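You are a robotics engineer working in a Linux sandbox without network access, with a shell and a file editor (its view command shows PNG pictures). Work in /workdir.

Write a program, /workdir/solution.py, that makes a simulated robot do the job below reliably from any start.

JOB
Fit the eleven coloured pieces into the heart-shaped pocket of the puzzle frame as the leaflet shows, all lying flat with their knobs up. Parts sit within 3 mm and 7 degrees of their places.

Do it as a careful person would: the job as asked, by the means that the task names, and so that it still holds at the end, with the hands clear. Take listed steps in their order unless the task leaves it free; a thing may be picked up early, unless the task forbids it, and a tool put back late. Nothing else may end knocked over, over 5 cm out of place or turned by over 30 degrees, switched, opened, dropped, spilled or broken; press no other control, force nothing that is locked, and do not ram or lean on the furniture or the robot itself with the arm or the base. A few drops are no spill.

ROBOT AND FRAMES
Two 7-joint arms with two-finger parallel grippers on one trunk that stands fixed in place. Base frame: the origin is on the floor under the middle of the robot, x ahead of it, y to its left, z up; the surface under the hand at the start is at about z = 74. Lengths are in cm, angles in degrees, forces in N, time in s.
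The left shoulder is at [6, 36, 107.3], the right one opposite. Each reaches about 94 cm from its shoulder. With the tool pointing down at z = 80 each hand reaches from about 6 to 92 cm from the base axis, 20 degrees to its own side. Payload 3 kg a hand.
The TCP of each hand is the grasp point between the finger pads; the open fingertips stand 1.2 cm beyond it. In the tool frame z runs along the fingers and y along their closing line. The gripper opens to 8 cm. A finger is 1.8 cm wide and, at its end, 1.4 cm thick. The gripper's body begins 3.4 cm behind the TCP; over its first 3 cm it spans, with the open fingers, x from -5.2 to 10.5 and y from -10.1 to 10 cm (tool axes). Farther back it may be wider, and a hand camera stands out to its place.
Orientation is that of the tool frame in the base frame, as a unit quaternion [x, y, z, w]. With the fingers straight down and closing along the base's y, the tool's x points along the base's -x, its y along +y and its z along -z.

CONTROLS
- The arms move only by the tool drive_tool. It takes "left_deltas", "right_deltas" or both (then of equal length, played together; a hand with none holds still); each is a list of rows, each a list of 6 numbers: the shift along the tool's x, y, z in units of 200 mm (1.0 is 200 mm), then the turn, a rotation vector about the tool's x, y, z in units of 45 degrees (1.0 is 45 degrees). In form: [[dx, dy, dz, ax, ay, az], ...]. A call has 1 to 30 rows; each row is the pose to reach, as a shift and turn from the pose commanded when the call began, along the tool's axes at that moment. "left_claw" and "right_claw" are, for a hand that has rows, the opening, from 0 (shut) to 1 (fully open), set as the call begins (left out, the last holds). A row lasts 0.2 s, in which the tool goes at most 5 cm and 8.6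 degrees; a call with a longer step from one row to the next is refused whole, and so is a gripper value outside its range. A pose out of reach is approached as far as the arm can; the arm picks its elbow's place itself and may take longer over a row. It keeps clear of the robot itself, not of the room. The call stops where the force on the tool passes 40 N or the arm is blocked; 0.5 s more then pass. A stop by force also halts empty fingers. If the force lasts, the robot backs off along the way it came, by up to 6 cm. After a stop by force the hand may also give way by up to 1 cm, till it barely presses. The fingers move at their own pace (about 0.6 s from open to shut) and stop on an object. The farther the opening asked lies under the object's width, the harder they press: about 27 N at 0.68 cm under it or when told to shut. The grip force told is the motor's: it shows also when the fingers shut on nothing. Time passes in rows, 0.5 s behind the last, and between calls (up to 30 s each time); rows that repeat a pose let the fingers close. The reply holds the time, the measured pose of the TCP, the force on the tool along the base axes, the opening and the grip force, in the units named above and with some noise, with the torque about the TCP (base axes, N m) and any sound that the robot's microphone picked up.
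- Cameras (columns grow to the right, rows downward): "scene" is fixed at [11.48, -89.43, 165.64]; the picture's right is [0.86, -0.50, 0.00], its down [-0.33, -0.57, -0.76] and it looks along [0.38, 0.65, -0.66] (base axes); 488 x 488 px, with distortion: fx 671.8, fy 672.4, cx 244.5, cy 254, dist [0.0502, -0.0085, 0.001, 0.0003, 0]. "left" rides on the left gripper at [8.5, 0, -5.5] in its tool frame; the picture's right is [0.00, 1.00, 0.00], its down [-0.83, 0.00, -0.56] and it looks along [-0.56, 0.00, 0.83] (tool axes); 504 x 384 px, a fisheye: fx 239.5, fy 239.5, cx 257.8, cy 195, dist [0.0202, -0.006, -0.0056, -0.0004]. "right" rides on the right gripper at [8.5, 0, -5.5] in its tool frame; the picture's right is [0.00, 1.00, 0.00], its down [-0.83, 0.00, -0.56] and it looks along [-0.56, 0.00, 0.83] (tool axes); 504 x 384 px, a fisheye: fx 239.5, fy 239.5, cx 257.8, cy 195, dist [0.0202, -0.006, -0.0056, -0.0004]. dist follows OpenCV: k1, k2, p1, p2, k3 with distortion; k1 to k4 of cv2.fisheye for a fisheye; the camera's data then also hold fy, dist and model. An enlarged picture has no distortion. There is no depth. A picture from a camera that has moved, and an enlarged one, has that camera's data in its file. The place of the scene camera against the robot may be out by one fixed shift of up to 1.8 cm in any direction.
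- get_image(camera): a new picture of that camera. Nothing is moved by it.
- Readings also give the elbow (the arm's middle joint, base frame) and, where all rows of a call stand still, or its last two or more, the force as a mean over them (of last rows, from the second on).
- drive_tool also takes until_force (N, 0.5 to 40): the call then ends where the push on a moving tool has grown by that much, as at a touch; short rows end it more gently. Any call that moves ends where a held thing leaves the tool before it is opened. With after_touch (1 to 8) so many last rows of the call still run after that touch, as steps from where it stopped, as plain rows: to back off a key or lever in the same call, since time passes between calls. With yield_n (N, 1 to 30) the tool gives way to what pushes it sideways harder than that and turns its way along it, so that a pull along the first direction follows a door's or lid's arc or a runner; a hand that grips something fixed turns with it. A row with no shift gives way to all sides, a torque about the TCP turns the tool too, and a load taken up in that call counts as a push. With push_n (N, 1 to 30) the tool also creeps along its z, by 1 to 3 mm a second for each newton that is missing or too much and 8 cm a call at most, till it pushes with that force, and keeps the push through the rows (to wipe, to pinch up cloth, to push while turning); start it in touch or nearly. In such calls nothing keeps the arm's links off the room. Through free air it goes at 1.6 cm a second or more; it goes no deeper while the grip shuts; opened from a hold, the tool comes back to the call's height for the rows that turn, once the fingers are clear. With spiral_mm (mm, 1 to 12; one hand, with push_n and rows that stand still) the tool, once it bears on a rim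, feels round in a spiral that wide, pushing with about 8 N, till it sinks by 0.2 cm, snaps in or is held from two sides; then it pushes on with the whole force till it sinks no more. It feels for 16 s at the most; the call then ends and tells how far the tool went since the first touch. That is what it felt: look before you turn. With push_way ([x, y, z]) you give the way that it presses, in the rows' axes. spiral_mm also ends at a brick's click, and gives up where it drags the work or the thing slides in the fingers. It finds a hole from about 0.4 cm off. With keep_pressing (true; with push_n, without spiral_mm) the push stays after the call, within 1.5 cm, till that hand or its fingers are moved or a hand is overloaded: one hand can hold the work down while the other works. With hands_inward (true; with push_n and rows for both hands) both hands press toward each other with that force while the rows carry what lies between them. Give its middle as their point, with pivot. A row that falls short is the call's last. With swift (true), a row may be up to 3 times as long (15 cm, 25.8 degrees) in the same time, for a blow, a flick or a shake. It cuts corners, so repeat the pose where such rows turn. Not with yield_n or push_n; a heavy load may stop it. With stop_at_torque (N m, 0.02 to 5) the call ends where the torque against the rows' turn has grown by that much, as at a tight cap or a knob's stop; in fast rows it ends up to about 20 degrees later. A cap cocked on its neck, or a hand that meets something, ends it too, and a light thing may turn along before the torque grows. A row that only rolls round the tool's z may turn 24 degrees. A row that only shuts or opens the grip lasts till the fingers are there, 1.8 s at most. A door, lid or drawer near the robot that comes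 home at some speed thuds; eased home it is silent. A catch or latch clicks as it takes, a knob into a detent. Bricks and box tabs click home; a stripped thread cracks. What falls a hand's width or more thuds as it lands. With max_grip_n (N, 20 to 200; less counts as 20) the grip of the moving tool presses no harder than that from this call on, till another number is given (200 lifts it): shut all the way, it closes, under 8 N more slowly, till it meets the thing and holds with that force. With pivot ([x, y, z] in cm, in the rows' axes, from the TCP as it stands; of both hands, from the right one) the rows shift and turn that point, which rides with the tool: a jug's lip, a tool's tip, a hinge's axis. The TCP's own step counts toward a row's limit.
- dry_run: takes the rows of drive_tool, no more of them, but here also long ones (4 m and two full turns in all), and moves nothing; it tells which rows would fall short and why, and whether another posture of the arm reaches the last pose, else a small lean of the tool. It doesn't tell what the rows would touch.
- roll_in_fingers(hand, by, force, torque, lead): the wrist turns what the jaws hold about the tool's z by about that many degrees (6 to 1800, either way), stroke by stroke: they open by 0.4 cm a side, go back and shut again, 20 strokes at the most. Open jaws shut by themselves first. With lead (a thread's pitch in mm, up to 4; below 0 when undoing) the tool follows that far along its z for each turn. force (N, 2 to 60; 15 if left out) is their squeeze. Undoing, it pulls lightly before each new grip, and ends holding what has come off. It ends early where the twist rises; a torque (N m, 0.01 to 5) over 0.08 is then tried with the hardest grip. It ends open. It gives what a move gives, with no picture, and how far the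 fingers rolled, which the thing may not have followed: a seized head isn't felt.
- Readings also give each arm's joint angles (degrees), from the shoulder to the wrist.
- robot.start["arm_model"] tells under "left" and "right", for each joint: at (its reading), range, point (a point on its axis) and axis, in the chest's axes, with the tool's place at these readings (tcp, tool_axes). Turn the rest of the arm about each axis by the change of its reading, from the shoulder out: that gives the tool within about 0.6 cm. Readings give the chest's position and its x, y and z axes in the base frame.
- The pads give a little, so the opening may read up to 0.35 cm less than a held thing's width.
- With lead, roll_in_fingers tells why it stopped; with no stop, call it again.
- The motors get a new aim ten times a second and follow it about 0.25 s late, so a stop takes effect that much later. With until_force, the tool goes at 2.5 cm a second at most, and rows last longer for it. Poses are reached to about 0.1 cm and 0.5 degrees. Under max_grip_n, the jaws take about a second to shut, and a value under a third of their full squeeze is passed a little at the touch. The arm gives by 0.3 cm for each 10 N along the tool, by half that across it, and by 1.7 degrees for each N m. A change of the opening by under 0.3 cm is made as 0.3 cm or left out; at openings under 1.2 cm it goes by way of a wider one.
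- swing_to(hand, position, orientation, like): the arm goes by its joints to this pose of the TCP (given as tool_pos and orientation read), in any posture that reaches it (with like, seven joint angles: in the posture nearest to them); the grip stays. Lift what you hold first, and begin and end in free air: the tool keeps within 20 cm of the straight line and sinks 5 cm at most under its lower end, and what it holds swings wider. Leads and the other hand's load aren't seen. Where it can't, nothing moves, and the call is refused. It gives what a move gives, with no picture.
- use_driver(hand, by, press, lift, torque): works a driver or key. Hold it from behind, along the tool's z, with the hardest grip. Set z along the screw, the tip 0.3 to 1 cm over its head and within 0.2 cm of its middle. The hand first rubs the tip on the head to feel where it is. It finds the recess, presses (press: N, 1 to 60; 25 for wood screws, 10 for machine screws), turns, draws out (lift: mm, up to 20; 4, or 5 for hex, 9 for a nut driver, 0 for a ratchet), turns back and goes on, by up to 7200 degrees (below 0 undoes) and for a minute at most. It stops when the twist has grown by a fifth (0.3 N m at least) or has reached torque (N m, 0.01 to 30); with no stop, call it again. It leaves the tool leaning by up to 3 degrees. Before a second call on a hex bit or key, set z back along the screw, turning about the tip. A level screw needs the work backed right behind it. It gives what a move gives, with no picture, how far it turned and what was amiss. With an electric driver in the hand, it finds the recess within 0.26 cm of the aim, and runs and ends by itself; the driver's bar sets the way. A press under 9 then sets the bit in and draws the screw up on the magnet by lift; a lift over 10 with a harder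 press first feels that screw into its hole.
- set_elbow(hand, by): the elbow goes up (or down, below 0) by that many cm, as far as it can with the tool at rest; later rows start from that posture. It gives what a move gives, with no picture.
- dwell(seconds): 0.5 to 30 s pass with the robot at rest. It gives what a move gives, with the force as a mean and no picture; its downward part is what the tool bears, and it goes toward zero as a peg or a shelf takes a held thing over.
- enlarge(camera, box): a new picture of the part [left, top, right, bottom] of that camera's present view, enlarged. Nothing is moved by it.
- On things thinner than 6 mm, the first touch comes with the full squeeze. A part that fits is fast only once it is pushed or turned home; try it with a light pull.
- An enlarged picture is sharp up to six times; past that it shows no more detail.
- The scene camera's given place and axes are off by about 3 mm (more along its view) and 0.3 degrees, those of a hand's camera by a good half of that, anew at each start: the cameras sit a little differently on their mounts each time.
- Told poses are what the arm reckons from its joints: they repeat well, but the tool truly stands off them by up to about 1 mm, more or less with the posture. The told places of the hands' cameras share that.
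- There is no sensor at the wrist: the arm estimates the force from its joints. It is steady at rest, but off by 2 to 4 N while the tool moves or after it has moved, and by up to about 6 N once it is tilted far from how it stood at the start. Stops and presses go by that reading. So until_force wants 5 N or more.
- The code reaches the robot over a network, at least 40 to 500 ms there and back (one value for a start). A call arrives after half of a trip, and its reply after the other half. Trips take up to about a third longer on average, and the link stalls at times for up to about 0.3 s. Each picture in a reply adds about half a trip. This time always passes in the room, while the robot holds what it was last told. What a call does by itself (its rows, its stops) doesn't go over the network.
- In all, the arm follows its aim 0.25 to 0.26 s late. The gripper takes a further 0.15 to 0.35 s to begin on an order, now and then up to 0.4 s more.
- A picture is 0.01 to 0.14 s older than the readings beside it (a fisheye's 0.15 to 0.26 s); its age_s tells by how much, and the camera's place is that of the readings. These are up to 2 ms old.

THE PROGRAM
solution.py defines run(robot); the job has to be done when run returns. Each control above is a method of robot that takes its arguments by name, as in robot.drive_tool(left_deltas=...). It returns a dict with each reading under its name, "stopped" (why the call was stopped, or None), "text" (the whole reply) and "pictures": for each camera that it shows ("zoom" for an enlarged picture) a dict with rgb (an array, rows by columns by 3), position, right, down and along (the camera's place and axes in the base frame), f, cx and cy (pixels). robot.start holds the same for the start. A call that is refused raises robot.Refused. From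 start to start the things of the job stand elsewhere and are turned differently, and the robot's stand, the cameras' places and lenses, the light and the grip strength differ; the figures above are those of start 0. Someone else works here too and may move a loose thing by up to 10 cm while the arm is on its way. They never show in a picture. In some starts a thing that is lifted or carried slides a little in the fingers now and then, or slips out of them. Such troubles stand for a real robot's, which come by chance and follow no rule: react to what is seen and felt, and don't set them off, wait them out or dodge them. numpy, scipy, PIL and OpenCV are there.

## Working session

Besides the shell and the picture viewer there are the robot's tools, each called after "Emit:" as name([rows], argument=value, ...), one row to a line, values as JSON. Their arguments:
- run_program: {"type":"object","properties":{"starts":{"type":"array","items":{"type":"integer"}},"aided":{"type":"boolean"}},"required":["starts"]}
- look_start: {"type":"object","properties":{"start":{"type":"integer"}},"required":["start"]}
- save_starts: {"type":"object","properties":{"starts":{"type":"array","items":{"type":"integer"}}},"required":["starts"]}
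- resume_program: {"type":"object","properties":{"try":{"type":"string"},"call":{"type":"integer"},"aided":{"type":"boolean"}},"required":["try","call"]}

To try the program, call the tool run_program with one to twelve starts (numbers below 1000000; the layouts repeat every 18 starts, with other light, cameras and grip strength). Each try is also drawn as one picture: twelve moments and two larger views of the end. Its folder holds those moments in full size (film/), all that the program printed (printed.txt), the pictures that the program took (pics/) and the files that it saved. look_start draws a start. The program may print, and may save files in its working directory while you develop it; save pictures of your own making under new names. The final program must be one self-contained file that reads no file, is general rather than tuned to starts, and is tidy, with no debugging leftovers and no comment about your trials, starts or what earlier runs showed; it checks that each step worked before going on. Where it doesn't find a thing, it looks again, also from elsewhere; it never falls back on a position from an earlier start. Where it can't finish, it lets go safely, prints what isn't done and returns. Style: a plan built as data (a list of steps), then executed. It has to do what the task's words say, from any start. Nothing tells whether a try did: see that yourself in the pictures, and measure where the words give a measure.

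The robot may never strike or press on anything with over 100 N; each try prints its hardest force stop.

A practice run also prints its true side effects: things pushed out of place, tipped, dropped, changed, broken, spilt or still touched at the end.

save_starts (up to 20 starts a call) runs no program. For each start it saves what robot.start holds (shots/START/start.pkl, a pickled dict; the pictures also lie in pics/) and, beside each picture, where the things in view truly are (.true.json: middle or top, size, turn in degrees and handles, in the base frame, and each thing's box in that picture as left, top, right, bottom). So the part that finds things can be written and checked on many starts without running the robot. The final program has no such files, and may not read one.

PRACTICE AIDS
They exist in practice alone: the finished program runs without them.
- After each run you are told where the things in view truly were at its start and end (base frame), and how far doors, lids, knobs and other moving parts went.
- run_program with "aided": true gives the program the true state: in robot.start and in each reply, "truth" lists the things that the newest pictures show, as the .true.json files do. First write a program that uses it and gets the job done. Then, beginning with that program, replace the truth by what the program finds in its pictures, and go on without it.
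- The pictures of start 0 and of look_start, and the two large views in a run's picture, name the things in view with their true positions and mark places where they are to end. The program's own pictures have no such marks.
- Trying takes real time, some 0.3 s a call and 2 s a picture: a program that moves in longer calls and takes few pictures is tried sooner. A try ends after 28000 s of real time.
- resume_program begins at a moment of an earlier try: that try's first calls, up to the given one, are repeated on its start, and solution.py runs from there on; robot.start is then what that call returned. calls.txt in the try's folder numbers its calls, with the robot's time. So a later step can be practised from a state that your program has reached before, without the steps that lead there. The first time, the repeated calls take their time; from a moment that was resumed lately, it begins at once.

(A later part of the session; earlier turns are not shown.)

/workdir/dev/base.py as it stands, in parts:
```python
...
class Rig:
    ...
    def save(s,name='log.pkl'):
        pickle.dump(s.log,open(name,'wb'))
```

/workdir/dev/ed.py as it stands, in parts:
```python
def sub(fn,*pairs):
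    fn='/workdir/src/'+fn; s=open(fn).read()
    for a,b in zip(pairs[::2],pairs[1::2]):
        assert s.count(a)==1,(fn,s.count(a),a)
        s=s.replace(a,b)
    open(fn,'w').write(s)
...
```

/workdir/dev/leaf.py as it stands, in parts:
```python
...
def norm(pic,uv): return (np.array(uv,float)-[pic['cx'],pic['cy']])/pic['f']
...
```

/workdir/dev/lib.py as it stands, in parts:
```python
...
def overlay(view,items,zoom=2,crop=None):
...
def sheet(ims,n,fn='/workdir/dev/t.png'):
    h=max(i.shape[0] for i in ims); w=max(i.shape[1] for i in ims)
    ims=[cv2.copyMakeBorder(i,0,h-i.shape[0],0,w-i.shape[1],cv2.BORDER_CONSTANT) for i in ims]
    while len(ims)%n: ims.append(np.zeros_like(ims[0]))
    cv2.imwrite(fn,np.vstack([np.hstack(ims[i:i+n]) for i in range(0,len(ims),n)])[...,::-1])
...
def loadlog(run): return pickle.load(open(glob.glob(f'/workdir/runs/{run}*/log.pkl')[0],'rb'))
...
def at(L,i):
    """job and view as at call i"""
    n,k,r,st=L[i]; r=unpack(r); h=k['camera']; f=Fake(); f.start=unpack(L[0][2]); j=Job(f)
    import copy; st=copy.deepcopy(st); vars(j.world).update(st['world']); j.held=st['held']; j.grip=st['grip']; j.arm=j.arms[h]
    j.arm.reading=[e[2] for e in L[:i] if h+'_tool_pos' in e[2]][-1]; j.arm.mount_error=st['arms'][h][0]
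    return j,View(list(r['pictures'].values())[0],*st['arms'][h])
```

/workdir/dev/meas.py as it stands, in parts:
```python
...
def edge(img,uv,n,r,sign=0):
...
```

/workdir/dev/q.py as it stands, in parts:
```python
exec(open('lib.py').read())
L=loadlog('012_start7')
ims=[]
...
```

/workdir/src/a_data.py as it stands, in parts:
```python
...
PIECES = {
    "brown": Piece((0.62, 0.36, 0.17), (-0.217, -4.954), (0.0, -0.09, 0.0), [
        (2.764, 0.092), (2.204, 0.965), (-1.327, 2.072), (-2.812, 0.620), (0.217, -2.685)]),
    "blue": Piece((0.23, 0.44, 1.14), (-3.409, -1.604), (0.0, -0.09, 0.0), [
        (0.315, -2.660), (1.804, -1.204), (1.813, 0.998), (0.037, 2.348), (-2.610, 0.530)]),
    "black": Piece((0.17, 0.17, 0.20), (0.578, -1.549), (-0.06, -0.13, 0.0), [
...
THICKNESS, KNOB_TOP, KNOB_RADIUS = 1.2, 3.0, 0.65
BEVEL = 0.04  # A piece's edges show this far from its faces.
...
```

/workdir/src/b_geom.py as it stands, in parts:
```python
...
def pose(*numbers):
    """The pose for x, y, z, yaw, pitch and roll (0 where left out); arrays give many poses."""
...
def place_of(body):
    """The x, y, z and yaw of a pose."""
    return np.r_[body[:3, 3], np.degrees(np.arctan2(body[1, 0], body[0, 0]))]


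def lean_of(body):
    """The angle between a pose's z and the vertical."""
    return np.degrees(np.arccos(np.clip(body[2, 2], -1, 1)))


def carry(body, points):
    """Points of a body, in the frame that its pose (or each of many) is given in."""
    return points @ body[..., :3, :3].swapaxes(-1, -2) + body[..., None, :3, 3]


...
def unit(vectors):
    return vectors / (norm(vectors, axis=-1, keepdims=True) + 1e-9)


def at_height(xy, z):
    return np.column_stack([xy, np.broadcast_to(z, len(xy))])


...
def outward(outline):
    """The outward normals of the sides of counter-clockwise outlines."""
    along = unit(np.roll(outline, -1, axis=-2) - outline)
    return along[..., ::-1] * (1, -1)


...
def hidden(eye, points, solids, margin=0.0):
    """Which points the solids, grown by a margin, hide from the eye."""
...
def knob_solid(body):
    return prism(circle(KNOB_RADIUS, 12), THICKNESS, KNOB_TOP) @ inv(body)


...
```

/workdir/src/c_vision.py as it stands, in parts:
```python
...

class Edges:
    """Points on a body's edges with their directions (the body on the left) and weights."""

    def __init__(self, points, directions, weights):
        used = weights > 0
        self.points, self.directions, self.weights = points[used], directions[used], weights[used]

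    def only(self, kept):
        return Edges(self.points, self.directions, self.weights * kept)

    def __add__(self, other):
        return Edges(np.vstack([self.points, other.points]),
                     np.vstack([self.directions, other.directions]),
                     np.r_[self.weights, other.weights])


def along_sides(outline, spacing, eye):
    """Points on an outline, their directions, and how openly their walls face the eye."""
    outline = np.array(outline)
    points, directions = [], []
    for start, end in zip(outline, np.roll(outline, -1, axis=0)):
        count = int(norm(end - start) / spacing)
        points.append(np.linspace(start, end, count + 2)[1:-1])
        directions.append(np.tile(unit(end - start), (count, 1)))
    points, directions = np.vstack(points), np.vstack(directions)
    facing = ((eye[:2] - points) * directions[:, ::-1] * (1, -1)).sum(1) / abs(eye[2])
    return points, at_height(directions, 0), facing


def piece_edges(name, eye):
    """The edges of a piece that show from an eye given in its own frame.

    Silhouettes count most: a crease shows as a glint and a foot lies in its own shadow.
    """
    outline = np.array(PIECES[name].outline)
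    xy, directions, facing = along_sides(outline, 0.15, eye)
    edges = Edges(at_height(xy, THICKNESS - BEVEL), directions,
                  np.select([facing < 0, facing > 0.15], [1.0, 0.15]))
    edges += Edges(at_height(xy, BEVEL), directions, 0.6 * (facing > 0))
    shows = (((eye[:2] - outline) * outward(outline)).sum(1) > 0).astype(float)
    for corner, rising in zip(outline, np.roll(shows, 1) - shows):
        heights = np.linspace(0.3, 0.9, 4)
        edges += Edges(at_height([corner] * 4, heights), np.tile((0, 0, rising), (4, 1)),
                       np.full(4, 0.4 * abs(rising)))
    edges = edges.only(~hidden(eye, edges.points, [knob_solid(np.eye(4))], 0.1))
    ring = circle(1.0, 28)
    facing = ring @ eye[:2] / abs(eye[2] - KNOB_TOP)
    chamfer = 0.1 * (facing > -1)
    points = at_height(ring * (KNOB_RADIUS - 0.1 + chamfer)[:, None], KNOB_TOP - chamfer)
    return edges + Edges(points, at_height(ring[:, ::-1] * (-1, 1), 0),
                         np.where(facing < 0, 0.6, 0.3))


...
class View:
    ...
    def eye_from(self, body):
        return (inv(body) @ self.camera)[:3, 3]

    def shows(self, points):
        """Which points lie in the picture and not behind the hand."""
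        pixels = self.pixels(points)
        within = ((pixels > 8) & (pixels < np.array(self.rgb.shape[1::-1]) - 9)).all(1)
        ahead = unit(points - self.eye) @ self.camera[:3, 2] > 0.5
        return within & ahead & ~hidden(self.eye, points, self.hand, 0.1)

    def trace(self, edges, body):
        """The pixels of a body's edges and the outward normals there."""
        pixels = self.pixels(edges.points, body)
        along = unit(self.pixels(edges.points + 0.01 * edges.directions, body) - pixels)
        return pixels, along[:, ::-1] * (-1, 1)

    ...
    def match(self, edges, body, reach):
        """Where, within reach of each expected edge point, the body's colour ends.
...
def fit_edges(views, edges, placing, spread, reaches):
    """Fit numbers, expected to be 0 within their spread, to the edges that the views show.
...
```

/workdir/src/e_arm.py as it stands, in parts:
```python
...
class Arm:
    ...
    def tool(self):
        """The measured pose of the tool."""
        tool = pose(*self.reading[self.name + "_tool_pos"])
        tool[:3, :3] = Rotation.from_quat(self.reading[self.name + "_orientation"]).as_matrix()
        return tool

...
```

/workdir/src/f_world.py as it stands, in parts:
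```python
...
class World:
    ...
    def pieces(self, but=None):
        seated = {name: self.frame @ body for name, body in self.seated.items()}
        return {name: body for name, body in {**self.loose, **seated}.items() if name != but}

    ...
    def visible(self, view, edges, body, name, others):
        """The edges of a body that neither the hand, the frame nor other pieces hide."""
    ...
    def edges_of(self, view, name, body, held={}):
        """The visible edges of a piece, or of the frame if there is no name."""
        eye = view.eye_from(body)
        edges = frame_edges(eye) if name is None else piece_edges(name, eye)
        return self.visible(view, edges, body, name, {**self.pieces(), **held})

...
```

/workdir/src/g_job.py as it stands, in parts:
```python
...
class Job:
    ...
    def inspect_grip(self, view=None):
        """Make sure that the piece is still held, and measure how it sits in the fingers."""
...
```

View /workdir/dev/t.png

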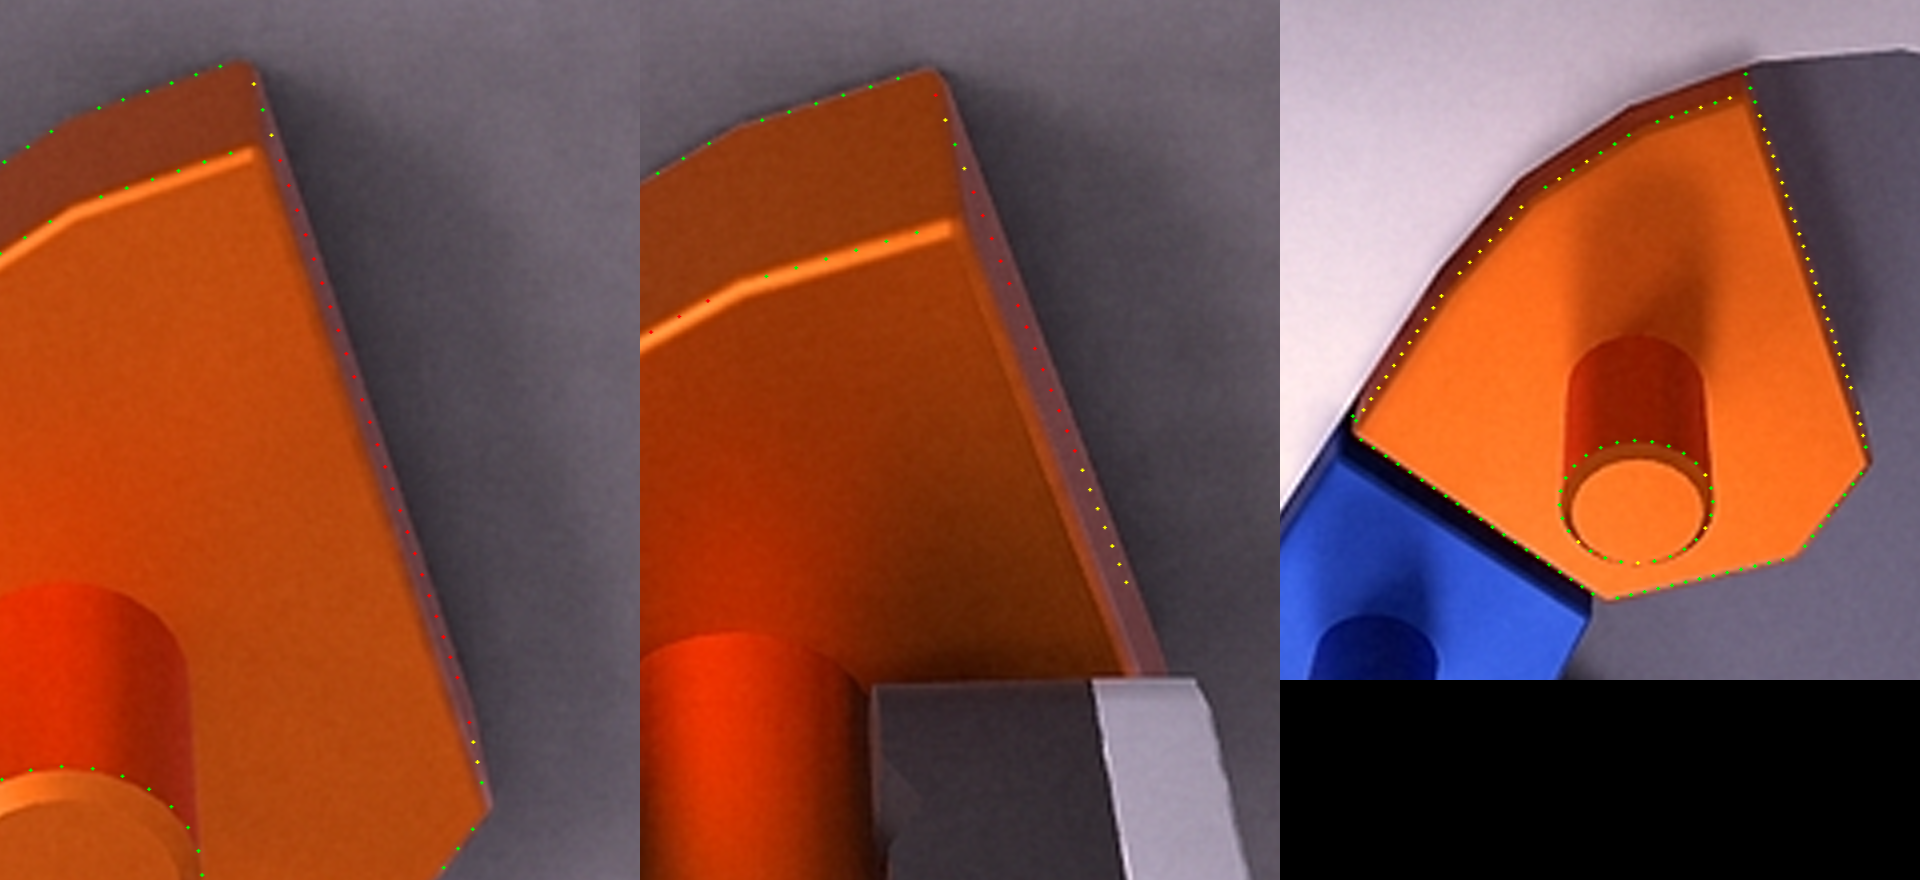

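```bash
cd /workdir/dev; cat > s1.py <<'E'
exec(open('lib.py').read())
rows=[]
for run in ('012_start1','012_start6','012_start7','012_start16'):
    L=loadlog(run)
    for i,e in enumerate(L[:430]):
        if e[0]!='enlarge' or e[3]['held'] is None or e[3]['grip'] is None: continue
        j,v=at(L,i); w=j.world; n=j.held
        if v.lens['f']<550 or L[i-1][0]=='enlarge': continue
        b=v.tool@j.grip
        if b[2,3]<w.table+3.5 or abs((inv(v.tool)@b)[1,3])>.3: continue
        eye=v.eye_from(b); o=np.array(PIECES[n].outline)
        xy,d,f=along_sides(o,0.15,eye); c=f*abs(eye[2])/norm(eye-at_height(xy,.6),axis=1)
        E=Edges(at_height(xy,THICKNESS-BEVEL),d,1.0*(c<0))+Edges(at_height(xy,BEVEL),d,0.6*(c>.35))
        full=piece_edges(n,eye); E+=full.only(full.points[:,2]>2)
        E=E.only(~hidden(eye,E.points,[knob_solid(np.eye(4))],0.1)|(E.points[:,2]>2))
        E=w.visible(v,E,b,n,w.pieces())
        ch,s=fit_edges([v],[E],lambda x:[b@pose(*x)],(.05,.05,.03,1,.3,.3),(6,4,2,2))
        if s<.85: continue
        b=b@pose(*ch)
        for kind,z in ((0,THICKNESS-BEVEL),(1,BEVEL)):
            P=at_height(xy,z); ok=v.shows(carry(b,P))&~hidden(eye,P,[knob_solid(np.eye(4))],0.1)&((c>0)|(kind==0))
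            if ok.sum()<3: continue
            E=Edges(P,d,ok*1.0); uv,nn=v.trace(E,b); m,_,ww=v.match(E,b,5); r=((m-uv)*nn).sum(1)
            sc=v.lens['f']/norm(carry(b,E.points)-v.eye,axis=1)/10
            rows+= [(kind,cc,a>0,x/s_,list(PIECES).index(n)) for cc,a,x,s_ in zip(c[ok],ww,r,sc)]
R=np.array(rows,float); np.save('s1.npy',R)
for kind in (0,1):
    print('top' if kind==0 else 'foot')
    bins=[-1,-.5,-.3,-.15,-.05,0,.04,.08,.12,.16,.2,.25,.3,.35,.45,.6,1]
    for a,b in zip(bins,bins[1:]):
        q=R[(R[:,0]==kind)&(R[:,1]>=a)&(R[:,1]<b)]
        if len(q)<10: continue
        g=q[q[:,2]>0,3]
        print('  %5.2f..%5.2f n=%5d found %.2f  mm pct'%(a,b,len(q),q[:,2].mean()),np.percentile(g,[10,25,50,75,90]).round(2))
E
time python3 s1.py
```

```text
top
  -1.00..-0.50 n=   63 found 1.00  mm pct [-0.07 -0.03  0.01  0.04  0.12]
  -0.50..-0.30 n=   63 found 1.00  mm pct [-0.06 -0.03 -0.01  0.01  0.03]
  -0.30..-0.15 n=  145 found 1.00  mm pct [-0.09 -0.02 -0.    0.02  0.04]
  -0.15..-0.05 n=   22 found 1.00  mm pct [-0.04 -0.03 -0.01  0.02  0.1 ]
  -0.05.. 0.00 n=   19 found 1.00  mm pct [-0.28 -0.04  0.    0.19  0.21]
   0.00.. 0.04 n=   14 found 1.00  mm pct [0.14 0.15 0.16 0.17 0.18]
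   0.04.. 0.08 n=   27 found 1.00  mm pct [-0.32 -0.15 -0.04  0.03  0.08]
   0.16.. 0.20 n=   24 found 1.00  mm pct [-0.53 -0.49 -0.19 -0.06 -0.05]
   0.20.. 0.25 n=   34 found 1.00  mm pct [-0.67 -0.59 -0.08  0.19  0.23]
   0.25.. 0.30 n=   31 found 1.00  mm pct [-0.63 -0.57 -0.28  0.38  0.41]
   0.30.. 0.35 n=   47 found 1.00  mm pct [-0.63 -0.56 -0.05  0.24  0.31]
   0.35.. 0.45 n=  211 found 0.99  mm pct [-0.62 -0.59 -0.18  0.16  0.36]
   0.45.. 0.60 n=  352 found 1.00  mm pct [-0.62 -0.59 -0.55 -0.08  0.21]
   0.60.. 1.00 n=  237 found 1.00  mm pct [-0.65 -0.63 -0.54 -0.38  0.22]
foot
   0.00.. 0.04 n=   24 found 1.00  mm pct [-0.16 -0.13 -0.11 -0.09 -0.08]
   0.04.. 0.08 n=   32 found 0.94  mm pct [-0.9  -0.79 -0.56  0.1   0.11]
   0.08.. 0.12 n=   13 found 0.62  mm pct [-0.02 -0.    0.02  0.05  0.08]
   0.16.. 0.20 n=   28 found 1.00  mm pct [-0.1  -0.05 -0.04 -0.01 -0.01]
   0.20.. 0.25 n=   48 found 0.98  mm pct [-0.08 -0.02  0.01  0.04  0.06]
   0.25.. 0.30 n=   34 found 1.00  mm pct [-0.05 -0.    0.03  0.06  0.07]
   0.30.. 0.35 n=   47 found 1.00  mm pct [-0.11 -0.1   0.    0.07  0.09]
   0.35.. 0.45 n=  232 found 1.00  mm pct [-0.02 -0.01  0.    0.01  0.05]
   0.45.. 0.60 n=  363 found 1.00  mm pct [-0.03 -0.01  0.    0.02  0.04]
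   0.60.. 1.00 n=  247 found 1.00  mm pct [-0.04 -0.01  0.01  0.02  0.04]
real	0m3.459s
user	0m3.541s
sys	0m0.092s
```

```bash
cd /workdir/dev; sed -i "s/if v.lens\['f'\]<550 or L\[i-1\]\[0\]=='enlarge': continue/if L[i-1][0]=='enlarge': continue/; s/if b\[2,3\]<w.table+3.5 or/if b[2,3]<w.table+2.5 or/; s/L\[:430\]/L/; s/if s<.85: continue/if s<.85: print('low',run,i,n,round(s,2)); continue/" s1.py; time python3 s1.py
```

```text
low 012_start6 259 green 0.05
low 012_start7 208 orange 0.65
top
  -1.00..-0.50 n=  222 found 1.00  mm pct [-0.07 -0.03 -0.    0.02  0.06]
  -0.50..-0.30 n=  165 found 1.00  mm pct [-0.07 -0.03 -0.01  0.01  0.04]
  -0.30..-0.15 n=  391 found 1.00  mm pct [-0.07 -0.02 -0.    0.01  0.04]
  -0.15..-0.05 n=   62 found 1.00  mm pct [-0.07 -0.03 -0.    0.03  0.07]
  -0.05.. 0.00 n=   73 found 1.00  mm pct [-0.02 -0.01  0.01  0.02  0.16]
   0.00.. 0.04 n=   31 found 1.00  mm pct [0.04 0.06 0.16 0.17 0.32]
   0.04.. 0.08 n=   57 found 1.00  mm pct [-0.32 -0.15 -0.04  0.07  0.19]
   0.08.. 0.12 n=   32 found 1.00  mm pct [-0.23  0.01  0.09  0.15  0.19]
   0.12.. 0.16 n=   70 found 1.00  mm pct [-0.19 -0.04  0.12  0.23  0.36]
   0.16.. 0.20 n=  103 found 1.00  mm pct [-0.59 -0.53 -0.11  0.02  0.19]
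   0.20.. 0.25 n=  132 found 1.00  mm pct [-0.69 -0.61 -0.08  0.19  0.24]
   0.25.. 0.30 n=  124 found 1.00  mm pct [-0.62 -0.51  0.16  0.34  0.42]
   0.30.. 0.35 n=  147 found 0.99  mm pct [-0.63 -0.58 -0.08  0.15  0.48]
   0.35.. 0.45 n=  575 found 0.99  mm pct [-0.67 -0.61 -0.48  0.07  0.25]
   0.45.. 0.60 n= 1152 found 1.00  mm pct [-0.65 -0.61 -0.56 -0.07  0.2 ]
   0.60.. 1.00 n=  877 found 1.00  mm pct [-0.65 -0.61 -0.54 -0.38  0.28]
foot
   0.00.. 0.04 n=   46 found 1.00  mm pct [-0.16 -0.12 -0.09 -0.03  0.09]
   0.04.. 0.08 n=   81 found 0.88  mm pct [-0.88 -0.73 -0.03  0.11  0.14]
   0.08.. 0.12 n=   71 found 0.65  mm pct [-0.92 -0.86 -0.    0.07  0.12]
   0.12.. 0.16 n=   79 found 0.92  mm pct [-0.61 -0.24  0.02  0.07  0.11]
   0.16.. 0.20 n=  129 found 0.98  mm pct [-0.09 -0.01  0.06  0.09  0.13]
   0.20.. 0.25 n=  181 found 0.98  mm pct [-0.07 -0.01  0.02  0.08  0.15]
   0.25.. 0.30 n=  145 found 1.00  mm pct [-0.09 -0.07  0.01  0.07  0.11]
   0.30.. 0.35 n=  148 found 1.00  mm pct [-0.11 -0.07 -0.02  0.05  0.13]
   0.35.. 0.45 n=  630 found 1.00  mm pct [-0.03 -0.01  0.    0.02  0.05]
   0.45.. 0.60 n= 1219 found 1.00  mm pct [-0.04 -0.01  0.    0.02  0.04]
   0.60.. 1.00 n=  900 found 1.00  mm pct [-0.04 -0.01  0.01  0.02  0.04]
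real	0m4.450s
user	0m4.565s
sys	0m0.084s
```

```bash
cd /workdir/runs; grep -h -E "SLIP|MISHAP|STOP|False" 012_*/trace.txt | cut -c1-160; for s in 1 16; do echo; grep -E "ways_in|inspect_pocket" 012_start$s/trace.txt | tail -9 | cut -c1-330; done
```

```text
 504.6 #362 inspect_grip red change [-0.23  0.11 -0.12  0.1 ] lean 1.2 share 0.67 SLIP
 467.4 #259 inspect_grip green change [ 0.02  0.02 -0.23  1.57] lean 0.4 share 0.88 SLIP
 998.3 #572 MISHAP the red piece doesn't go in
1267.0 #738 MISHAP the red piece doesn't go in
1401.4 STOP stopped in row 7 (right hand): the held thing left the tool; the commanded pose is now the measured one
1401.4 #825 MISHAP the right hand stopped short (stopped in row 7 (right hand): the held thing left the tool; the commanded pose is now the measured one)
 318.3 #205 inspect_grip orange change [ 0.07 -0.03 -0.04 -1.25] lean 1.6 share 0.73 SLIP
 339.4 #220 MISHAP the orange piece doesn't lie flat in its place
 371.1 #239 MISHAP not found: orange
 400.6 #256 MISHAP not found: orange

 453.0 #281 ways_in teal [ 0.6  0.  -0.5] [-0.2 -0.6  0.5] room 0.44
 475.8 #296 inspect_pocket [ 66.8   -0.3   73.95 -90.69] bro(0.0 -0.7 0.0|23) blu(-0.6 0.0 0.4|72) bla(0.2 -1.1 0.6|90) pin(-0.5 -1.0 -0.5|0) ora(-0.4 -0.2 0.4|99) whi(0.1 -0.7 -0.2|99) gre(-0.5 -1.5 -0.4|79) pur(0.5 -0.7 -0.8|0) tea(-0.4 0.2 0.5|98)
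 497.7 #310 inspect_pocket [ 66.72  -0.27  73.98 -90.59] bro(-0.3 -0.7 -0.0|94) blu(-0.7 0.6 0.5|93) bla(0.2 -1.1 0.6|57) pin(-0.6 -0.8 -0.5|100) ora(-0.2 0.2 0.4|96) whi(-0.1 -0.3 -0.3|94) gre(-0.7 -1.3 -0.5|80) pur(0.6 -0.6 -0.7|77) tea(-0.4 0.5 0.5|96)
 497.7 #310 ways_in yellow [ 0.4 -0.4 -0.5] [ 0.2 -1.2  0. ] room 0.80
 523.5 #327 inspect_pocket [ 66.7   -0.28  73.97 -90.59] bro(-0.3 -0.7 -0.0|0) blu(-0.7 0.7 0.6|100) bla(-0.0 -1.0 0.4|76) pin(-0.5 -0.9 -0.5|70) ora(-0.2 0.2 0.4|97) whi(-0.3 -0.6 -0.1|97) gre(-1.0 -1.1 -0.6|73) pur(0.5 -0.7 -0.7|78) tea(-0.3 0.5 0.4|97) yel(-0.1 -1.3 0.1|80)
 547.4 #341 inspect_pocket [ 66.75  -0.36  73.97 -90.68] bro(-0.3 -0.6 -0.2|96) blu(-1.0 0.6 0.4|90) bla(-0.0 -1.0 0.4|56) pin(-0.7 -1.0 -0.0|99) ora(-0.4 0.0 0.4|91) whi(-0.5 -0.7 0.1|98) gre(-1.0 -1.3 -0.4|83) pur(0.1 -0.6 -0.8|97) tea(-0.4 0.5 0.3|90) yel(-0.4 -1.3 0.3|100)
 547.4 #341 ways_in red [-0.4  0.   0.5] [0. 0. 0.] room 0.59
 568.2 #355 inspect_pocket [ 66.74  -0.36  73.97 -90.65] bro(-0.6 -0.4 -0.4|94) blu(-1.0 0.6 0.2|94) bla(-0.8 -0.9 0.4|78) pin(-0.9 -0.7 -0.4|100) ora(-0.4 0.1 0.4|93) whi(-0.6 -0.6 0.2|99) gre(-0.9 -1.4 -0.3|77) pur(0.0 -0.6 -0.6|97) tea(-0.6 0.6 0.6|100) yel(-0.0 -1.3 0.4|99) red(-0.1 0.3 -0.2|88)
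 579.0 #359 inspect_pocket [ 66.8   -0.34  73.93 -90.7 ] bro(-0.4 -0.5 -0.4|73) blu(-0.9 0.4 0.4|96) bla(-0.7 -2.0 0.1|79) pin(-0.3 -1.1 -0.3|97) ora(-0.4 -0.3 0.6|92) whi(-0.4 -0.9 0.1|100) gre(-0.8 -1.5 -0.7|88) pur(0.6 -0.7 -1.0|84) tea(-0.7 0.2 1.2|93) yel(0.3 -1.3 0.2|97) red(0.0 0.0 -0.2|75)

 372.5 #274 ways_in teal [ 0.6  0.  -0.5] [ 0.  -0.2  0. ] room 0.43
 391.6 #289 inspect_pocket [ 63.96 -10.77  73.93 -92.2 ] bro(-0.1 -0.5 -0.1|9) blu(-0.1 -0.5 -0.4|90) bla(-1.1 -1.5 -0.4|73) pin(-0.7 -0.8 0.9|0) ora(-0.3 0.2 -0.7|96) whi(-0.6 -0.6 0.2|93) gre(-0.5 -0.7 1.3|92) pur(-0.1 -0.5 -0.8|0) tea(-0.6 -0.0 0.1|98)
 407.3 #301 inspect_pocket [ 63.89 -10.8   73.93 -92.17] bro(0.1 -0.5 -0.2|90) blu(-0.1 0.0 -0.4|99) bla(-1.0 -1.6 -0.2|69) pin(-0.8 -0.5 1.0|97) ora(-0.1 0.4 -0.6|98) whi(-0.7 -0.5 0.2|71) gre(-0.8 -0.6 1.1|74) pur(-0.1 -0.4 -0.8|86) tea(-0.6 -0.0 0.1|0)
 407.3 #301 ways_in yellow [-0.2 -0.2  0. ] [-0.2 -0.8  0. ] room 0.48
 425.0 #315 inspect_pocket [ 63.93 -10.79  73.94 -92.29] bro(0.0 -0.5 -0.2|100) blu(-0.0 -0.1 -0.3|98) bla(-1.0 -1.8 -0.1|67) pin(-0.7 -0.5 0.8|98) ora(-0.1 0.3 -0.5|96) whi(-0.9 -0.4 0.2|77) gre(-1.2 -0.4 0.7|82) pur(-0.2 -0.3 -0.8|78) tea(-0.7 0.1 0.2|98) yel(-0.2 -0.7 -0.4|94)
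 488.8 #350 inspect_pocket [ 63.93 -10.83  73.93 -92.26] bro(-0.1 -0.4 0.0|96) blu(-0.2 -0.0 -0.4|97) bla(-1.3 -1.6 0.1|88) pin(-0.9 -0.5 1.3|95) ora(-0.1 0.3 -0.4|97) whi(-1.0 -0.3 0.1|84) gre(-1.0 -0.5 0.7|81) pur(-0.3 -0.3 -0.6|94) tea(-0.7 0.1 0.2|29) yel(-0.2 -0.8 -0.5|93)
 488.8 #350 ways_in red [-0.2  0.2  0.5] [0. 0. 0.] room 0.40
 511.4 #367 inspect_pocket [ 63.91 -10.81  73.94 -92.26] bro(-0.1 -0.4 0.0|0) blu(-0.2 -0.2 -0.3|99) bla(-1.2 -1.6 0.1|70) pin(-0.8 -0.6 1.1|98) ora(-0.1 0.3 -0.5|97) whi(-0.6 -1.0 0.1|82) gre(-1.1 -0.5 0.6|84) pur(-0.3 0.0 -0.1|73) tea(-0.7 0.1 0.3|99) yel(0.6 -0.7 0.1|99) red(0.0 -0.3 0.2|80)
 517.7 #370 inspect_pocket [ 63.96 -10.81  73.93 -92.27] bro(-0.1 -0.5 0.2|93) blu(-0.1 -0.4 -0.1|91) bla(-0.0 -2.1 -0.1|83) pin(-0.6 -0.7 1.1|98) ora(-0.2 0.0 -0.4|96) whi(-0.3 -1.1 0.3|85) gre(-0.7 -0.8 0.3|77) pur(0.2 0.1 0.4|82) tea(-0.8 -0.1 0.7|82) yel(0.9 -0.6 0.1|96) red(0.5 -0.7 0.3|64)
```

```bash
cd /workdir/dev; cat > q.py <<'E'
exec(open('lib.py').read())
L=loadlog('012_start6')
for i in range(819,826):
    n,k,r,st=L[i]; print(i,n,{a:(len(b) if isinstance(b,list) else b) for a,b in k.items()},{a:r.get(a) for a in ('clock','right_tool_pos','right_grip_width','right_grasp_force')}, list(r.get('pictures',{})))
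print(L[825][2]['text'])
E
python3 q.py
```

```text
819 drive_tool {'right_claw': 0.4, 'right_deltas': 13} {'clock': 1390.4, 'right_tool_pos': [47.57, 0.03, 82.54], 'right_grip_width': 3.21, 'right_grasp_force': 0.1} []
820 enlarge {'camera': 'right', 'box': 4} {'clock': None, 'right_tool_pos': None, 'right_grip_width': None, 'right_grasp_force': None} ['zoom']
821 drive_tool {'right_deltas': 6} {'clock': 1393.8, 'right_tool_pos': [47.56, 0.13, 79.26], 'right_grip_width': 3.21, 'right_grasp_force': 0.0} []
822 drive_tool {'until_force': 15, 'right_deltas': 9} {'clock': 1396.7, 'right_tool_pos': [47.61, 0.13, 76.72], 'right_grip_width': 3.21, 'right_grasp_force': 0.1} []
823 drive_tool {'right_claw': 0.0, 'right_deltas': 1} {'clock': 1398.2, 'right_tool_pos': [47.6, 0.13, 76.73], 'right_grip_width': 1.24, 'right_grasp_force': 22.3} []
824 enlarge {'camera': 'right', 'box': 4} {'clock': None, 'right_tool_pos': None, 'right_grip_width': None, 'right_grasp_force': None} ['zoom']
825 drive_tool {'right_deltas': 7} {'clock': 1401.4, 'right_tool_pos': [47.59, 0.13, 82.64], 'right_grip_width': 0.0, 'right_grasp_force': 16.2} []
clock: 1401.4
left_tool_pos: [41.98, 29.0, 102.04]
left_orientation: [0.0, 1.0, -0.001, 0.001]
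left_ft_force: [1.6, -0.8, 0.4]
left_wrist_torque: [0.12, 0.06, 0.03]
left_grip_width: 3.23
left_grasp_force: 0.1
left_joint angles: [9.2, -28.7, 1.8, 155.3, 1.2, 53.3, 10.1]
left_elbow: [-1.89, 37.0, 139.01]
right_tool_pos: [47.59, 0.13, 82.64]
right_orientation: [-0.618, 0.786, 0.0, -0.001]
right_ft_force: [-0.7, 1.4, -0.9]
right_wrist_torque: [-0.17, 0.1, -0.09]
right_grip_width: 0.0
right_grasp_force: 16.2
right_joint angles: [26.8, 24.7, 13.5, 126.6, -11.2, 29.9, -27.4]
right_elbow: [23.4, -25.08, 132.72]
right joints allow a turn about the tool's z of: [190.0, -210.0]
chest position: [0.01, -0.02, 107.31]
chest axes: [[1.0, 0.0, 0.0], [0.0, 1.0, 0.0], [0.0, 0.0, 1.0]]
stopped in row 7 (right hand): the held thing left the tool; the commanded pose is now the measured one
```

```bash
ls -la --time-style=full-iso /workdir/runs/012_*/trace.txt /workdir/runs/012_*/log.pkl; du -sh /workdir/runs; df -h /workdir | tail -1; cd /workdir/runs; grep -c . 012_start1/calls.txt; awk '$1>476 && $1<512' 012_start16/trace.txt | cut -c1-130
```

```text
-rw-r--r-- 1 agent agent 34341502 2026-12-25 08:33:01.920688636 +0000 /workdir/runs/012_start1/log.pkl
-rw-r--r-- 1 agent agent    19025 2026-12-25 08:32:58.400688488 +0000 /workdir/runs/012_start1/trace.txt
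-rw-r--r-- 1 agent agent 29065858 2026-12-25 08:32:42.940687836 +0000 /workdir/runs/012_start16/log.pkl
-rw-r--r-- 1 agent agent    19336 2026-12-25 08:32:39.684687698 +0000 /workdir/runs/012_start16/trace.txt
-rw-r--r-- 1 agent agent 41480056 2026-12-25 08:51:53.360736359 +0000 /workdir/runs/012_start6/log.pkl
-rw-r--r-- 1 agent agent    58879 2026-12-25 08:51:53.336736357 +0000 /workdir/runs/012_start6/trace.txt
-rw-r--r-- 1 agent agent 25908234 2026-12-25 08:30:36.080682485 +0000 /workdir/runs/012_start7/log.pkl
-rw-r--r-- 1 agent agent    11276 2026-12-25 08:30:36.068682484 +0000 /workdir/runs/012_start7/trace.txt
508M	/workdir/runs
/dev/vda        252G  2.0G   80G   3% /
361
 484.5 #345 pick red red 1.2 0.92 [ 0.02 -0.01  0.08] [25.6, 24.7, 14.5, 127.0, -12.2, 29.4, 52.9]
 488.8 #349 inspect_grip red change [-0.01  0.   -0.01 -0.38] lean 0.0 share 0.98 
 488.8 #350 inspect_pocket [ 63.93 -10.83  73.93 -92.26] bro(-0.1 -0.4 0.0|96) blu(-0.2 -0.0 -0.4|97) bla(-1.3 -1.6 0.1|88) pin(-0
 488.8 #350 ways_in red [-0.2  0.2  0.5] [0. 0. 0.] room 0.40
 491.4 #351 steer h 1.90 [ 0.26 -0.23 -0.06  0.05] [-2.7, 0.6, 1.1]
 491.4 #352 inspect_grip red change [ 0.01 -0.01  0.    0.24] lean 0.1 share 0.94 
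 493.1 #353 steer h 1.60 [ 0.28 -0.24  0.16 -0.22] [-2.8, 0.7, 0.9]
 494.5 #354 steer h 1.35 [ 0.18  0.56  0.06 -0.22] [-1.5, 0.8, 1.2]
 496.0 #355 steer h 1.35 [-0.62 -0.04 -0.34  0.29] [-1.9, 0.7, 0.1]
 497.4 #356 steer h 1.35 [-0.52 -0.04 -0.24  0.29] [-1.9, 0.8, 0.1]
 498.9 #357 steer h 1.35 [ 0.58 -0.14 -0.24 -0.22] [-2.1, 0.6, -1.3]
 500.3 #358 steer h 1.05 [-0.42 -0.24 -0.14 -0.22] [-1.1, 0.2, -0.3]
 501.7 #359 steer h 0.80 [ 0.08 -0.24 -0.04 -0.22] [-0.4, 0.3, -0.4]
 503.2 #360 steer h 0.55 [ 0.08 -0.04  0.46  0.29] [-0.9, 0.7, 0.5]
 504.6 #361 steer h 0.35 [ 0.08 -0.24  0.06  0.29] [-0.7, 0.5, 0.0]
 504.6 #362 inspect_grip red change [-0.23  0.11 -0.12  0.1 ] lean 1.2 share 0.67 SLIP
 506.9 #363 steer h 0.15 [0.46 0.98 0.37 0.12] [-1.6, 2.1, 0.5]
 508.3 #364 steer h 0.05 [0.01 0.75 0.86 0.12] [-2.0, 2.3, 0.7]
 508.3 #364 lower_in red (0, 0, 0) True
 511.4 #367 inspect_pocket [ 63.91 -10.81  73.94 -92.26] bro(-0.1 -0.4 0.0|0) blu(-0.2 -0.2 -0.3|99) bla(-1.2 -1.6 0.1|70) pin(-0.
```

```bash
cd /workdir/dev; cat ed.py; python3 - <<'E'
exec(open('ed.py').read())
sub('c_vision.py','''    """Points on an outline, their directions, and how openly their walls face the eye."""''','''    """Points on an outline, their directions, and the cosine at which their walls face the eye."""''',
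'''    facing = ((eye[:2] - points) * directions[:, ::-1] * (1, -1)).sum(1) / abs(eye[2])
''','''    facing = (unit(eye - at_height(points, 1))[:, :2] * directions[:, ::-1] * (1, -1)).sum(1)
''','''    Silhouettes count most: a crease shows as a glint and a foot lies in its own shadow.
''','''    Silhouettes count most: a crease shows as a glint and a foot lies in its own shadow.
    A wall that is seen at a glancing angle mirrors what is round it, so its top is the edge.
''','''np.select([facing < 0, facing > 0.15], [1.0, 0.15]))''','''np.select([facing < 0, facing < GLANCING], [1.0, 0.4], 0.12))''',
'''0.6 * (facing > 0))
    shows = (((eye[:2] - outline) * outward(outline)).sum(1) > 0).astype(float)''','''0.6 * (facing > GLANCING))
    shows = 1.0 * ((unit(eye - at_height(outline, 1))[:, :2] * outward(outline)).sum(1) > GLANCING)''',
'''class Edges:''','''GLANCING = 0.16


class Edges:''')
E
cat > q.py <<'E'
exec(open('lib.py').read())
ims=[]
for run,i in (('012_start16',362),('012_start6',259),('012_start7',215)):
    L=loadlog(run)
    j,v=at(L,i); w=j.world; g=j.grip.copy(); n=j.held
    j.feel_grip=lambda:None
    b=v.tool@g; ims.append(overlay(v,[(w.edges_of(v,n,b),b)],1))
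    j.inspect_grip(v); d=inv(g)@j.grip; print(place_of(d),lean_of(d))
    b=v.tool@j.grip; ims.append(overlay(v,[(w.edges_of(v,n,b),b)],1))
sheet(ims[::2]+ims[1::2],3)
E
python3 q.py
```

```text
def sub(fn,*pairs):
    fn='/workdir/src/'+fn; s=open(fn).read()
    for a,b in zip(pairs[::2],pairs[1::2]):
        assert s.count(a)==1,(fn,s.count(a),a)
        s=s.replace(a,b)
    open(fn,'w').write(s)
def between_marks(fn,a,b,new):
    fn='/workdir/src/'+fn; s=open(fn).read(); assert s.count(a)==1,(a,s.count(a)); i=s.index(a); j=s.index(b,i+1) if b else len(s)
    open(fn,'w').write(s[:i]+new+s[j:])
[0.001 0.    0.002 0.118] 0.011297912321305822
[ 0.014  0.01  -0.232  1.658] 0.23763590408308585
[-0.09   0.089  0.028  0.172] 2.8558509833244337
```

View /workdir/dev/t.png

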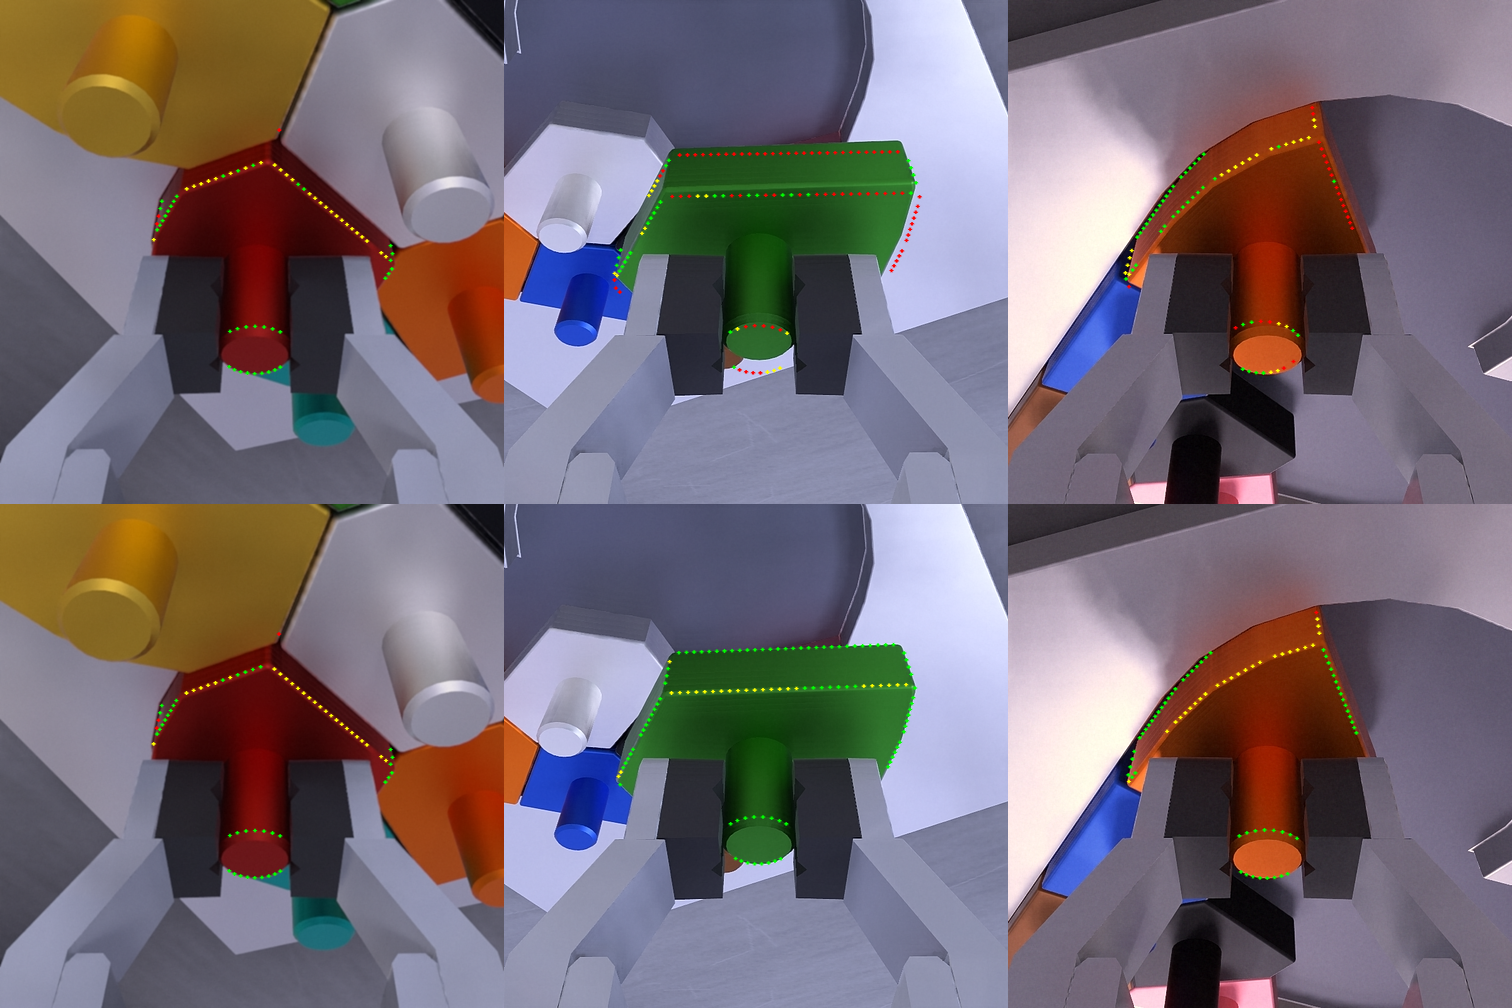

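```bash
cd /workdir/dev; cat > s2.py <<'E'
exec(open('lib.py').read())
rows=[]
for run in ('012_start1','012_start6','012_start7','012_start16'):
    L=loadlog(run)
    for i,e in enumerate(L):
        if e[0]!='enlarge' or e[3]['held'] is None or e[3]['grip'] is None: continue
        j,v=at(L,i); w=j.world; n=j.held
        if L[i-1][0]=='enlarge': continue
        b=v.tool@j.grip
        if b[2,3]<w.table+2.5 or abs((inv(v.tool)@b)[1,3])>.3: continue
        eye=v.eye_from(b); o=np.array(PIECES[n].outline)
        xy,d,c=along_sides(o,0.15,eye)
        E=w.edges_of(v,n,b); E=E.only(E.weights>.2)
        ch,s=fit_edges([v],[E],lambda x:[b@pose(*x)],(.05,.05,.03,1,.3,.3),(6,4,2,2))
        if s<.85: print('low',run,i,n,s); continue
        b=b@pose(*ch)
        for kind,ins in enumerate((0.04,0.055,0.07)):
            P=at_height(xy-ins*d[:,1::-1]*(1,-1),THICKNESS); ok=v.shows(carry(b,P))&~hidden(eye,P,[knob_solid(np.eye(4))],0.1)&(c>0)
            if ok.sum()<3: continue
            E=Edges(P,d,ok*1.0); uv,nn=v.trace(E,b); m,_,ww=v.match(E,b,3); r=((m-uv)*nn).sum(1)
            sc=v.lens['f']/norm(carry(b,E.points)-v.eye,axis=1)/10
            rows+= [(kind,cc,a>0,x/s_,list(PIECES).index(n)) for cc,a,x,s_ in zip(c[ok],ww,r,sc)]
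R=np.array(rows,float)
for kind in (0,1,2):
    print(kind)
    bins=[0,.08,.16,.25,.35,.5,1]
    for a,b in zip(bins,bins[1:]):
        q=R[(R[:,0]==kind)&(R[:,1]>=a)&(R[:,1]<b)]
        g=q[q[:,2]>0,3]
        print('  %5.2f..%5.2f n=%5d found %.2f  mm pct'%(a,b,len(q),q[:,2].mean()),np.percentile(g,[10,25,50,75,90]).round(2))
E
time python3 s2.py
```

```text
low 012_start6 259 green 0.1765873015873016
low 012_start6 513 red 0.7792553191489361
low 012_start7 208 orange 0.7956989247311828
0
   0.00.. 0.08 n=   74 found 0.89  mm pct [0.11 0.35 0.42 0.46 0.49]
   0.08.. 0.16 n=   95 found 0.93  mm pct [-0.24 -0.16  0.31  0.48  0.54]
   0.16.. 0.25 n=  211 found 0.96  mm pct [-0.18 -0.14 -0.09  0.31  0.41]
   0.25.. 0.35 n=  234 found 0.91  mm pct [-0.18 -0.13 -0.09 -0.04  0.07]
   0.35.. 0.50 n=  866 found 0.97  mm pct [-0.14 -0.08 -0.03  0.06  0.29]
   0.50.. 1.00 n= 1725 found 0.99  mm pct [-0.09 -0.05 -0.02  0.04  0.1 ]
1
   0.00.. 0.08 n=   72 found 0.76  mm pct [-0.21  0.18  0.52  0.58  0.6 ]
   0.08.. 0.16 n=   93 found 0.67  mm pct [-0.11 -0.06  0.05  0.44  0.57]
   0.16.. 0.25 n=  207 found 0.95  mm pct [-0.05 -0.    0.05  0.4   0.55]
   0.25.. 0.35 n=  233 found 0.90  mm pct [-0.03  0.01  0.05  0.09  0.17]
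   0.35.. 0.50 n=  860 found 0.95  mm pct [-0.01  0.05  0.1   0.17  0.23]
   0.50.. 1.00 n= 1719 found 0.99  mm pct [0.03 0.06 0.1  0.16 0.21]
2
   0.00.. 0.08 n=   68 found 0.37  mm pct [-0.16 -0.1  -0.01  0.21  0.48]
   0.08.. 0.16 n=   92 found 0.57  mm pct [0.   0.06 0.13 0.24 0.47]
   0.16.. 0.25 n=  205 found 0.76  mm pct [-0.05  0.12  0.16  0.21  0.33]
   0.25.. 0.35 n=  229 found 0.90  mm pct [0.11 0.15 0.19 0.23 0.31]
   0.35.. 0.50 n=  848 found 0.92  mm pct [0.11 0.17 0.23 0.28 0.34]
   0.50.. 1.00 n= 1713 found 0.99  mm pct [0.14 0.18 0.22 0.27 0.33]
real	0m4.286s
user	0m4.394s
sys	0m0.092s
```

```bash
cd /workdir/runs; awk '$1>425 && $1<486' 012_start16/trace.txt | cut -c1-170; grep -h choose_grasp 012_start1/trace.txt 012_start16/trace.txt | cut -c1-150
```

```text
 429.6 #318 choose_grasp red left -2.6 [  91.61   18.71   76.95 -178.67   35.  ] [ 69.7   -8.83  77.99 -32.29  35.  ]
 435.6 #320 identify red [ 92.53  18.61  73.88 121.1 ] 0.84
 447.7 #328 pick red red 1.2 0.8 [0.12 0.06 0.37] [1.0, 71.6, 15.3, 53.2, -40.7, 25.1, -144.7]
 447.7 #329 choose_spot [  47.5     0.     73.93 -158.46]
 460.2 #331 inspect_grip red change [ 0.01 -0.   -0.01  0.2 ] lean 0.1 share 0.84 
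 473.1 #338 choose_grasp red right 0.0 [47.49 -0.03 76.63 -3.52 -0.  ] [69.41 -8.65 77.69 62.71 -0.  ]
 476.0 #340 identify red [  47.54    0.     73.98 -158.65] 0.95
 484.5 #345 pick red red 1.2 0.92 [ 0.02 -0.01  0.08] [25.6, 24.7, 14.5, 127.0, -12.2, 29.4, 52.9]
  71.4 #41 choose_grasp brown left 0.0 [75.69 19.62 76.65  0.43 -0.  ] [ 61.78  -0.    77.7  -50.66  -0.  ]
 114.6 #69 choose_grasp blue right 0.0 [ 47.94 -23.36  76.65  37.88  -0.  ] [ 65.24   3.07  77.71 174.35  -0.  ]
 161.3 #98 choose_grasp black left 0.0 [39.61 28.04 76.65 53.95 -0.  ] [ 65.15  -0.87  77.75 -50.66  -0.  ]
 200.7 #125 choose_grasp pink left 0.0 [74.74 33.8  76.65 69.78 -0.  ] [  64.75   -3.91   77.69 -110.7    -0.  ]
 250.7 #154 choose_grasp orange right 0.0 [ 57.5  -39.68  76.65   1.63  -0.  ] [ 68.63   5.43  77.68 174.24  -0.  ]
 299.0 #183 choose_grasp white left 0.0 [ 66.52  20.19  76.65 -57.54  -0.  ] [68.49  0.54 77.76  9.3  -0.  ]
 342.6 #211 choose_grasp green right 0.0 [ 62.25 -23.61  76.65   3.21  -0.  ] [ 68.09  -5.1   77.72 -40.65  -0.  ]
 382.7 #239 choose_grasp purple right 0.0 [ 69.75 -36.54  76.65  63.95  -0.  ] [ 71.47  -6.81  77.71 -40.61  -0.  ]
 434.8 #270 choose_grasp teal left 0.0 [ 50.9    1.79  76.65 -77.68  -0.  ] [72.36  5.65 77.7  39.36 -0.  ]
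 481.7 #299 choose_grasp yellow right 0.0 [ 76.14 -22.78  76.65  18.41  -0.  ] [72.15 -2.81 77.7  44.31 -0.  ]
 529.4 #330 choose_grasp red left 0.0 [ 62.98  30.45  76.65 -70.14  -0.  ] [72.12  2.03 77.72 44.41 -0.  ]
  62.6 #41 choose_grasp brown left 0.0 [64.79  9.62 76.65  0.03 -0.  ] [ 59.01 -10.43  77.68 -12.28  -0.  ]
  99.4 #69 choose_grasp blue right 0.0 [ 41.28 -34.76  76.65 -38.73  -0.  ] [62.44 -7.38 77.64 87.69 -0.  ]
 138.2 #98 choose_grasp black left 0.0 [  77.4    13.26   76.65 -143.6    -0.  ] [ 62.37 -11.29  77.68 -57.2   -0.  ]
 178.6 #126 choose_grasp pink right 0.0 [57.37 19.68 76.65  1.28 -0.  ] [ 61.75 -14.4   77.64  77.68  -0.  ]
 215.6 #154 choose_grasp orange right 0.0 [ 78.7  -30.44  76.65  51.36  -0.  ] [65.94 -5.01 77.68 67.78 -0.  ]
 248.0 #180 choose_grasp white right 0.0 [47.72 -3.01 76.65 24.13 -0.  ] [ 65.75 -10.02  77.69 177.81  -0.  ]
 284.3 #207 choose_grasp green right 0.0 [ 59.67 -34.64  76.65 158.53  -0.  ] [ 65.05 -15.66  77.65 142.73  -0.  ]
 316.1 #233 choose_grasp purple right 0.0 [ 70.17 -31.23  76.65  87.52  -0.  ] [ 68.4  -17.39  77.67 172.77  -0.  ]
 354.2 #262 choose_grasp teal right 0.0 [ 56.13   5.36  76.65 170.42  -0.  ] [69.63 -4.99 77.66 37.76 -0.  ]
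 391.6 #290 choose_grasp yellow right 0.0 [ 80.23 -38.85  76.65  -7.98  -0.  ] [ 69.24 -13.41  77.68  77.8   -0.  ]
 429.6 #318 choose_grasp red left -2.6 [  91.61   18.71   76.95 -178.67   35.  ] [ 69.7   -8.83  77.99 -32.29  35.  ]
 473.1 #338 choose_grasp red right 0.0 [47.49 -0.03 76.63 -3.52 -0.  ] [69.41 -8.65 77.69 62.71 -0.  ]
```

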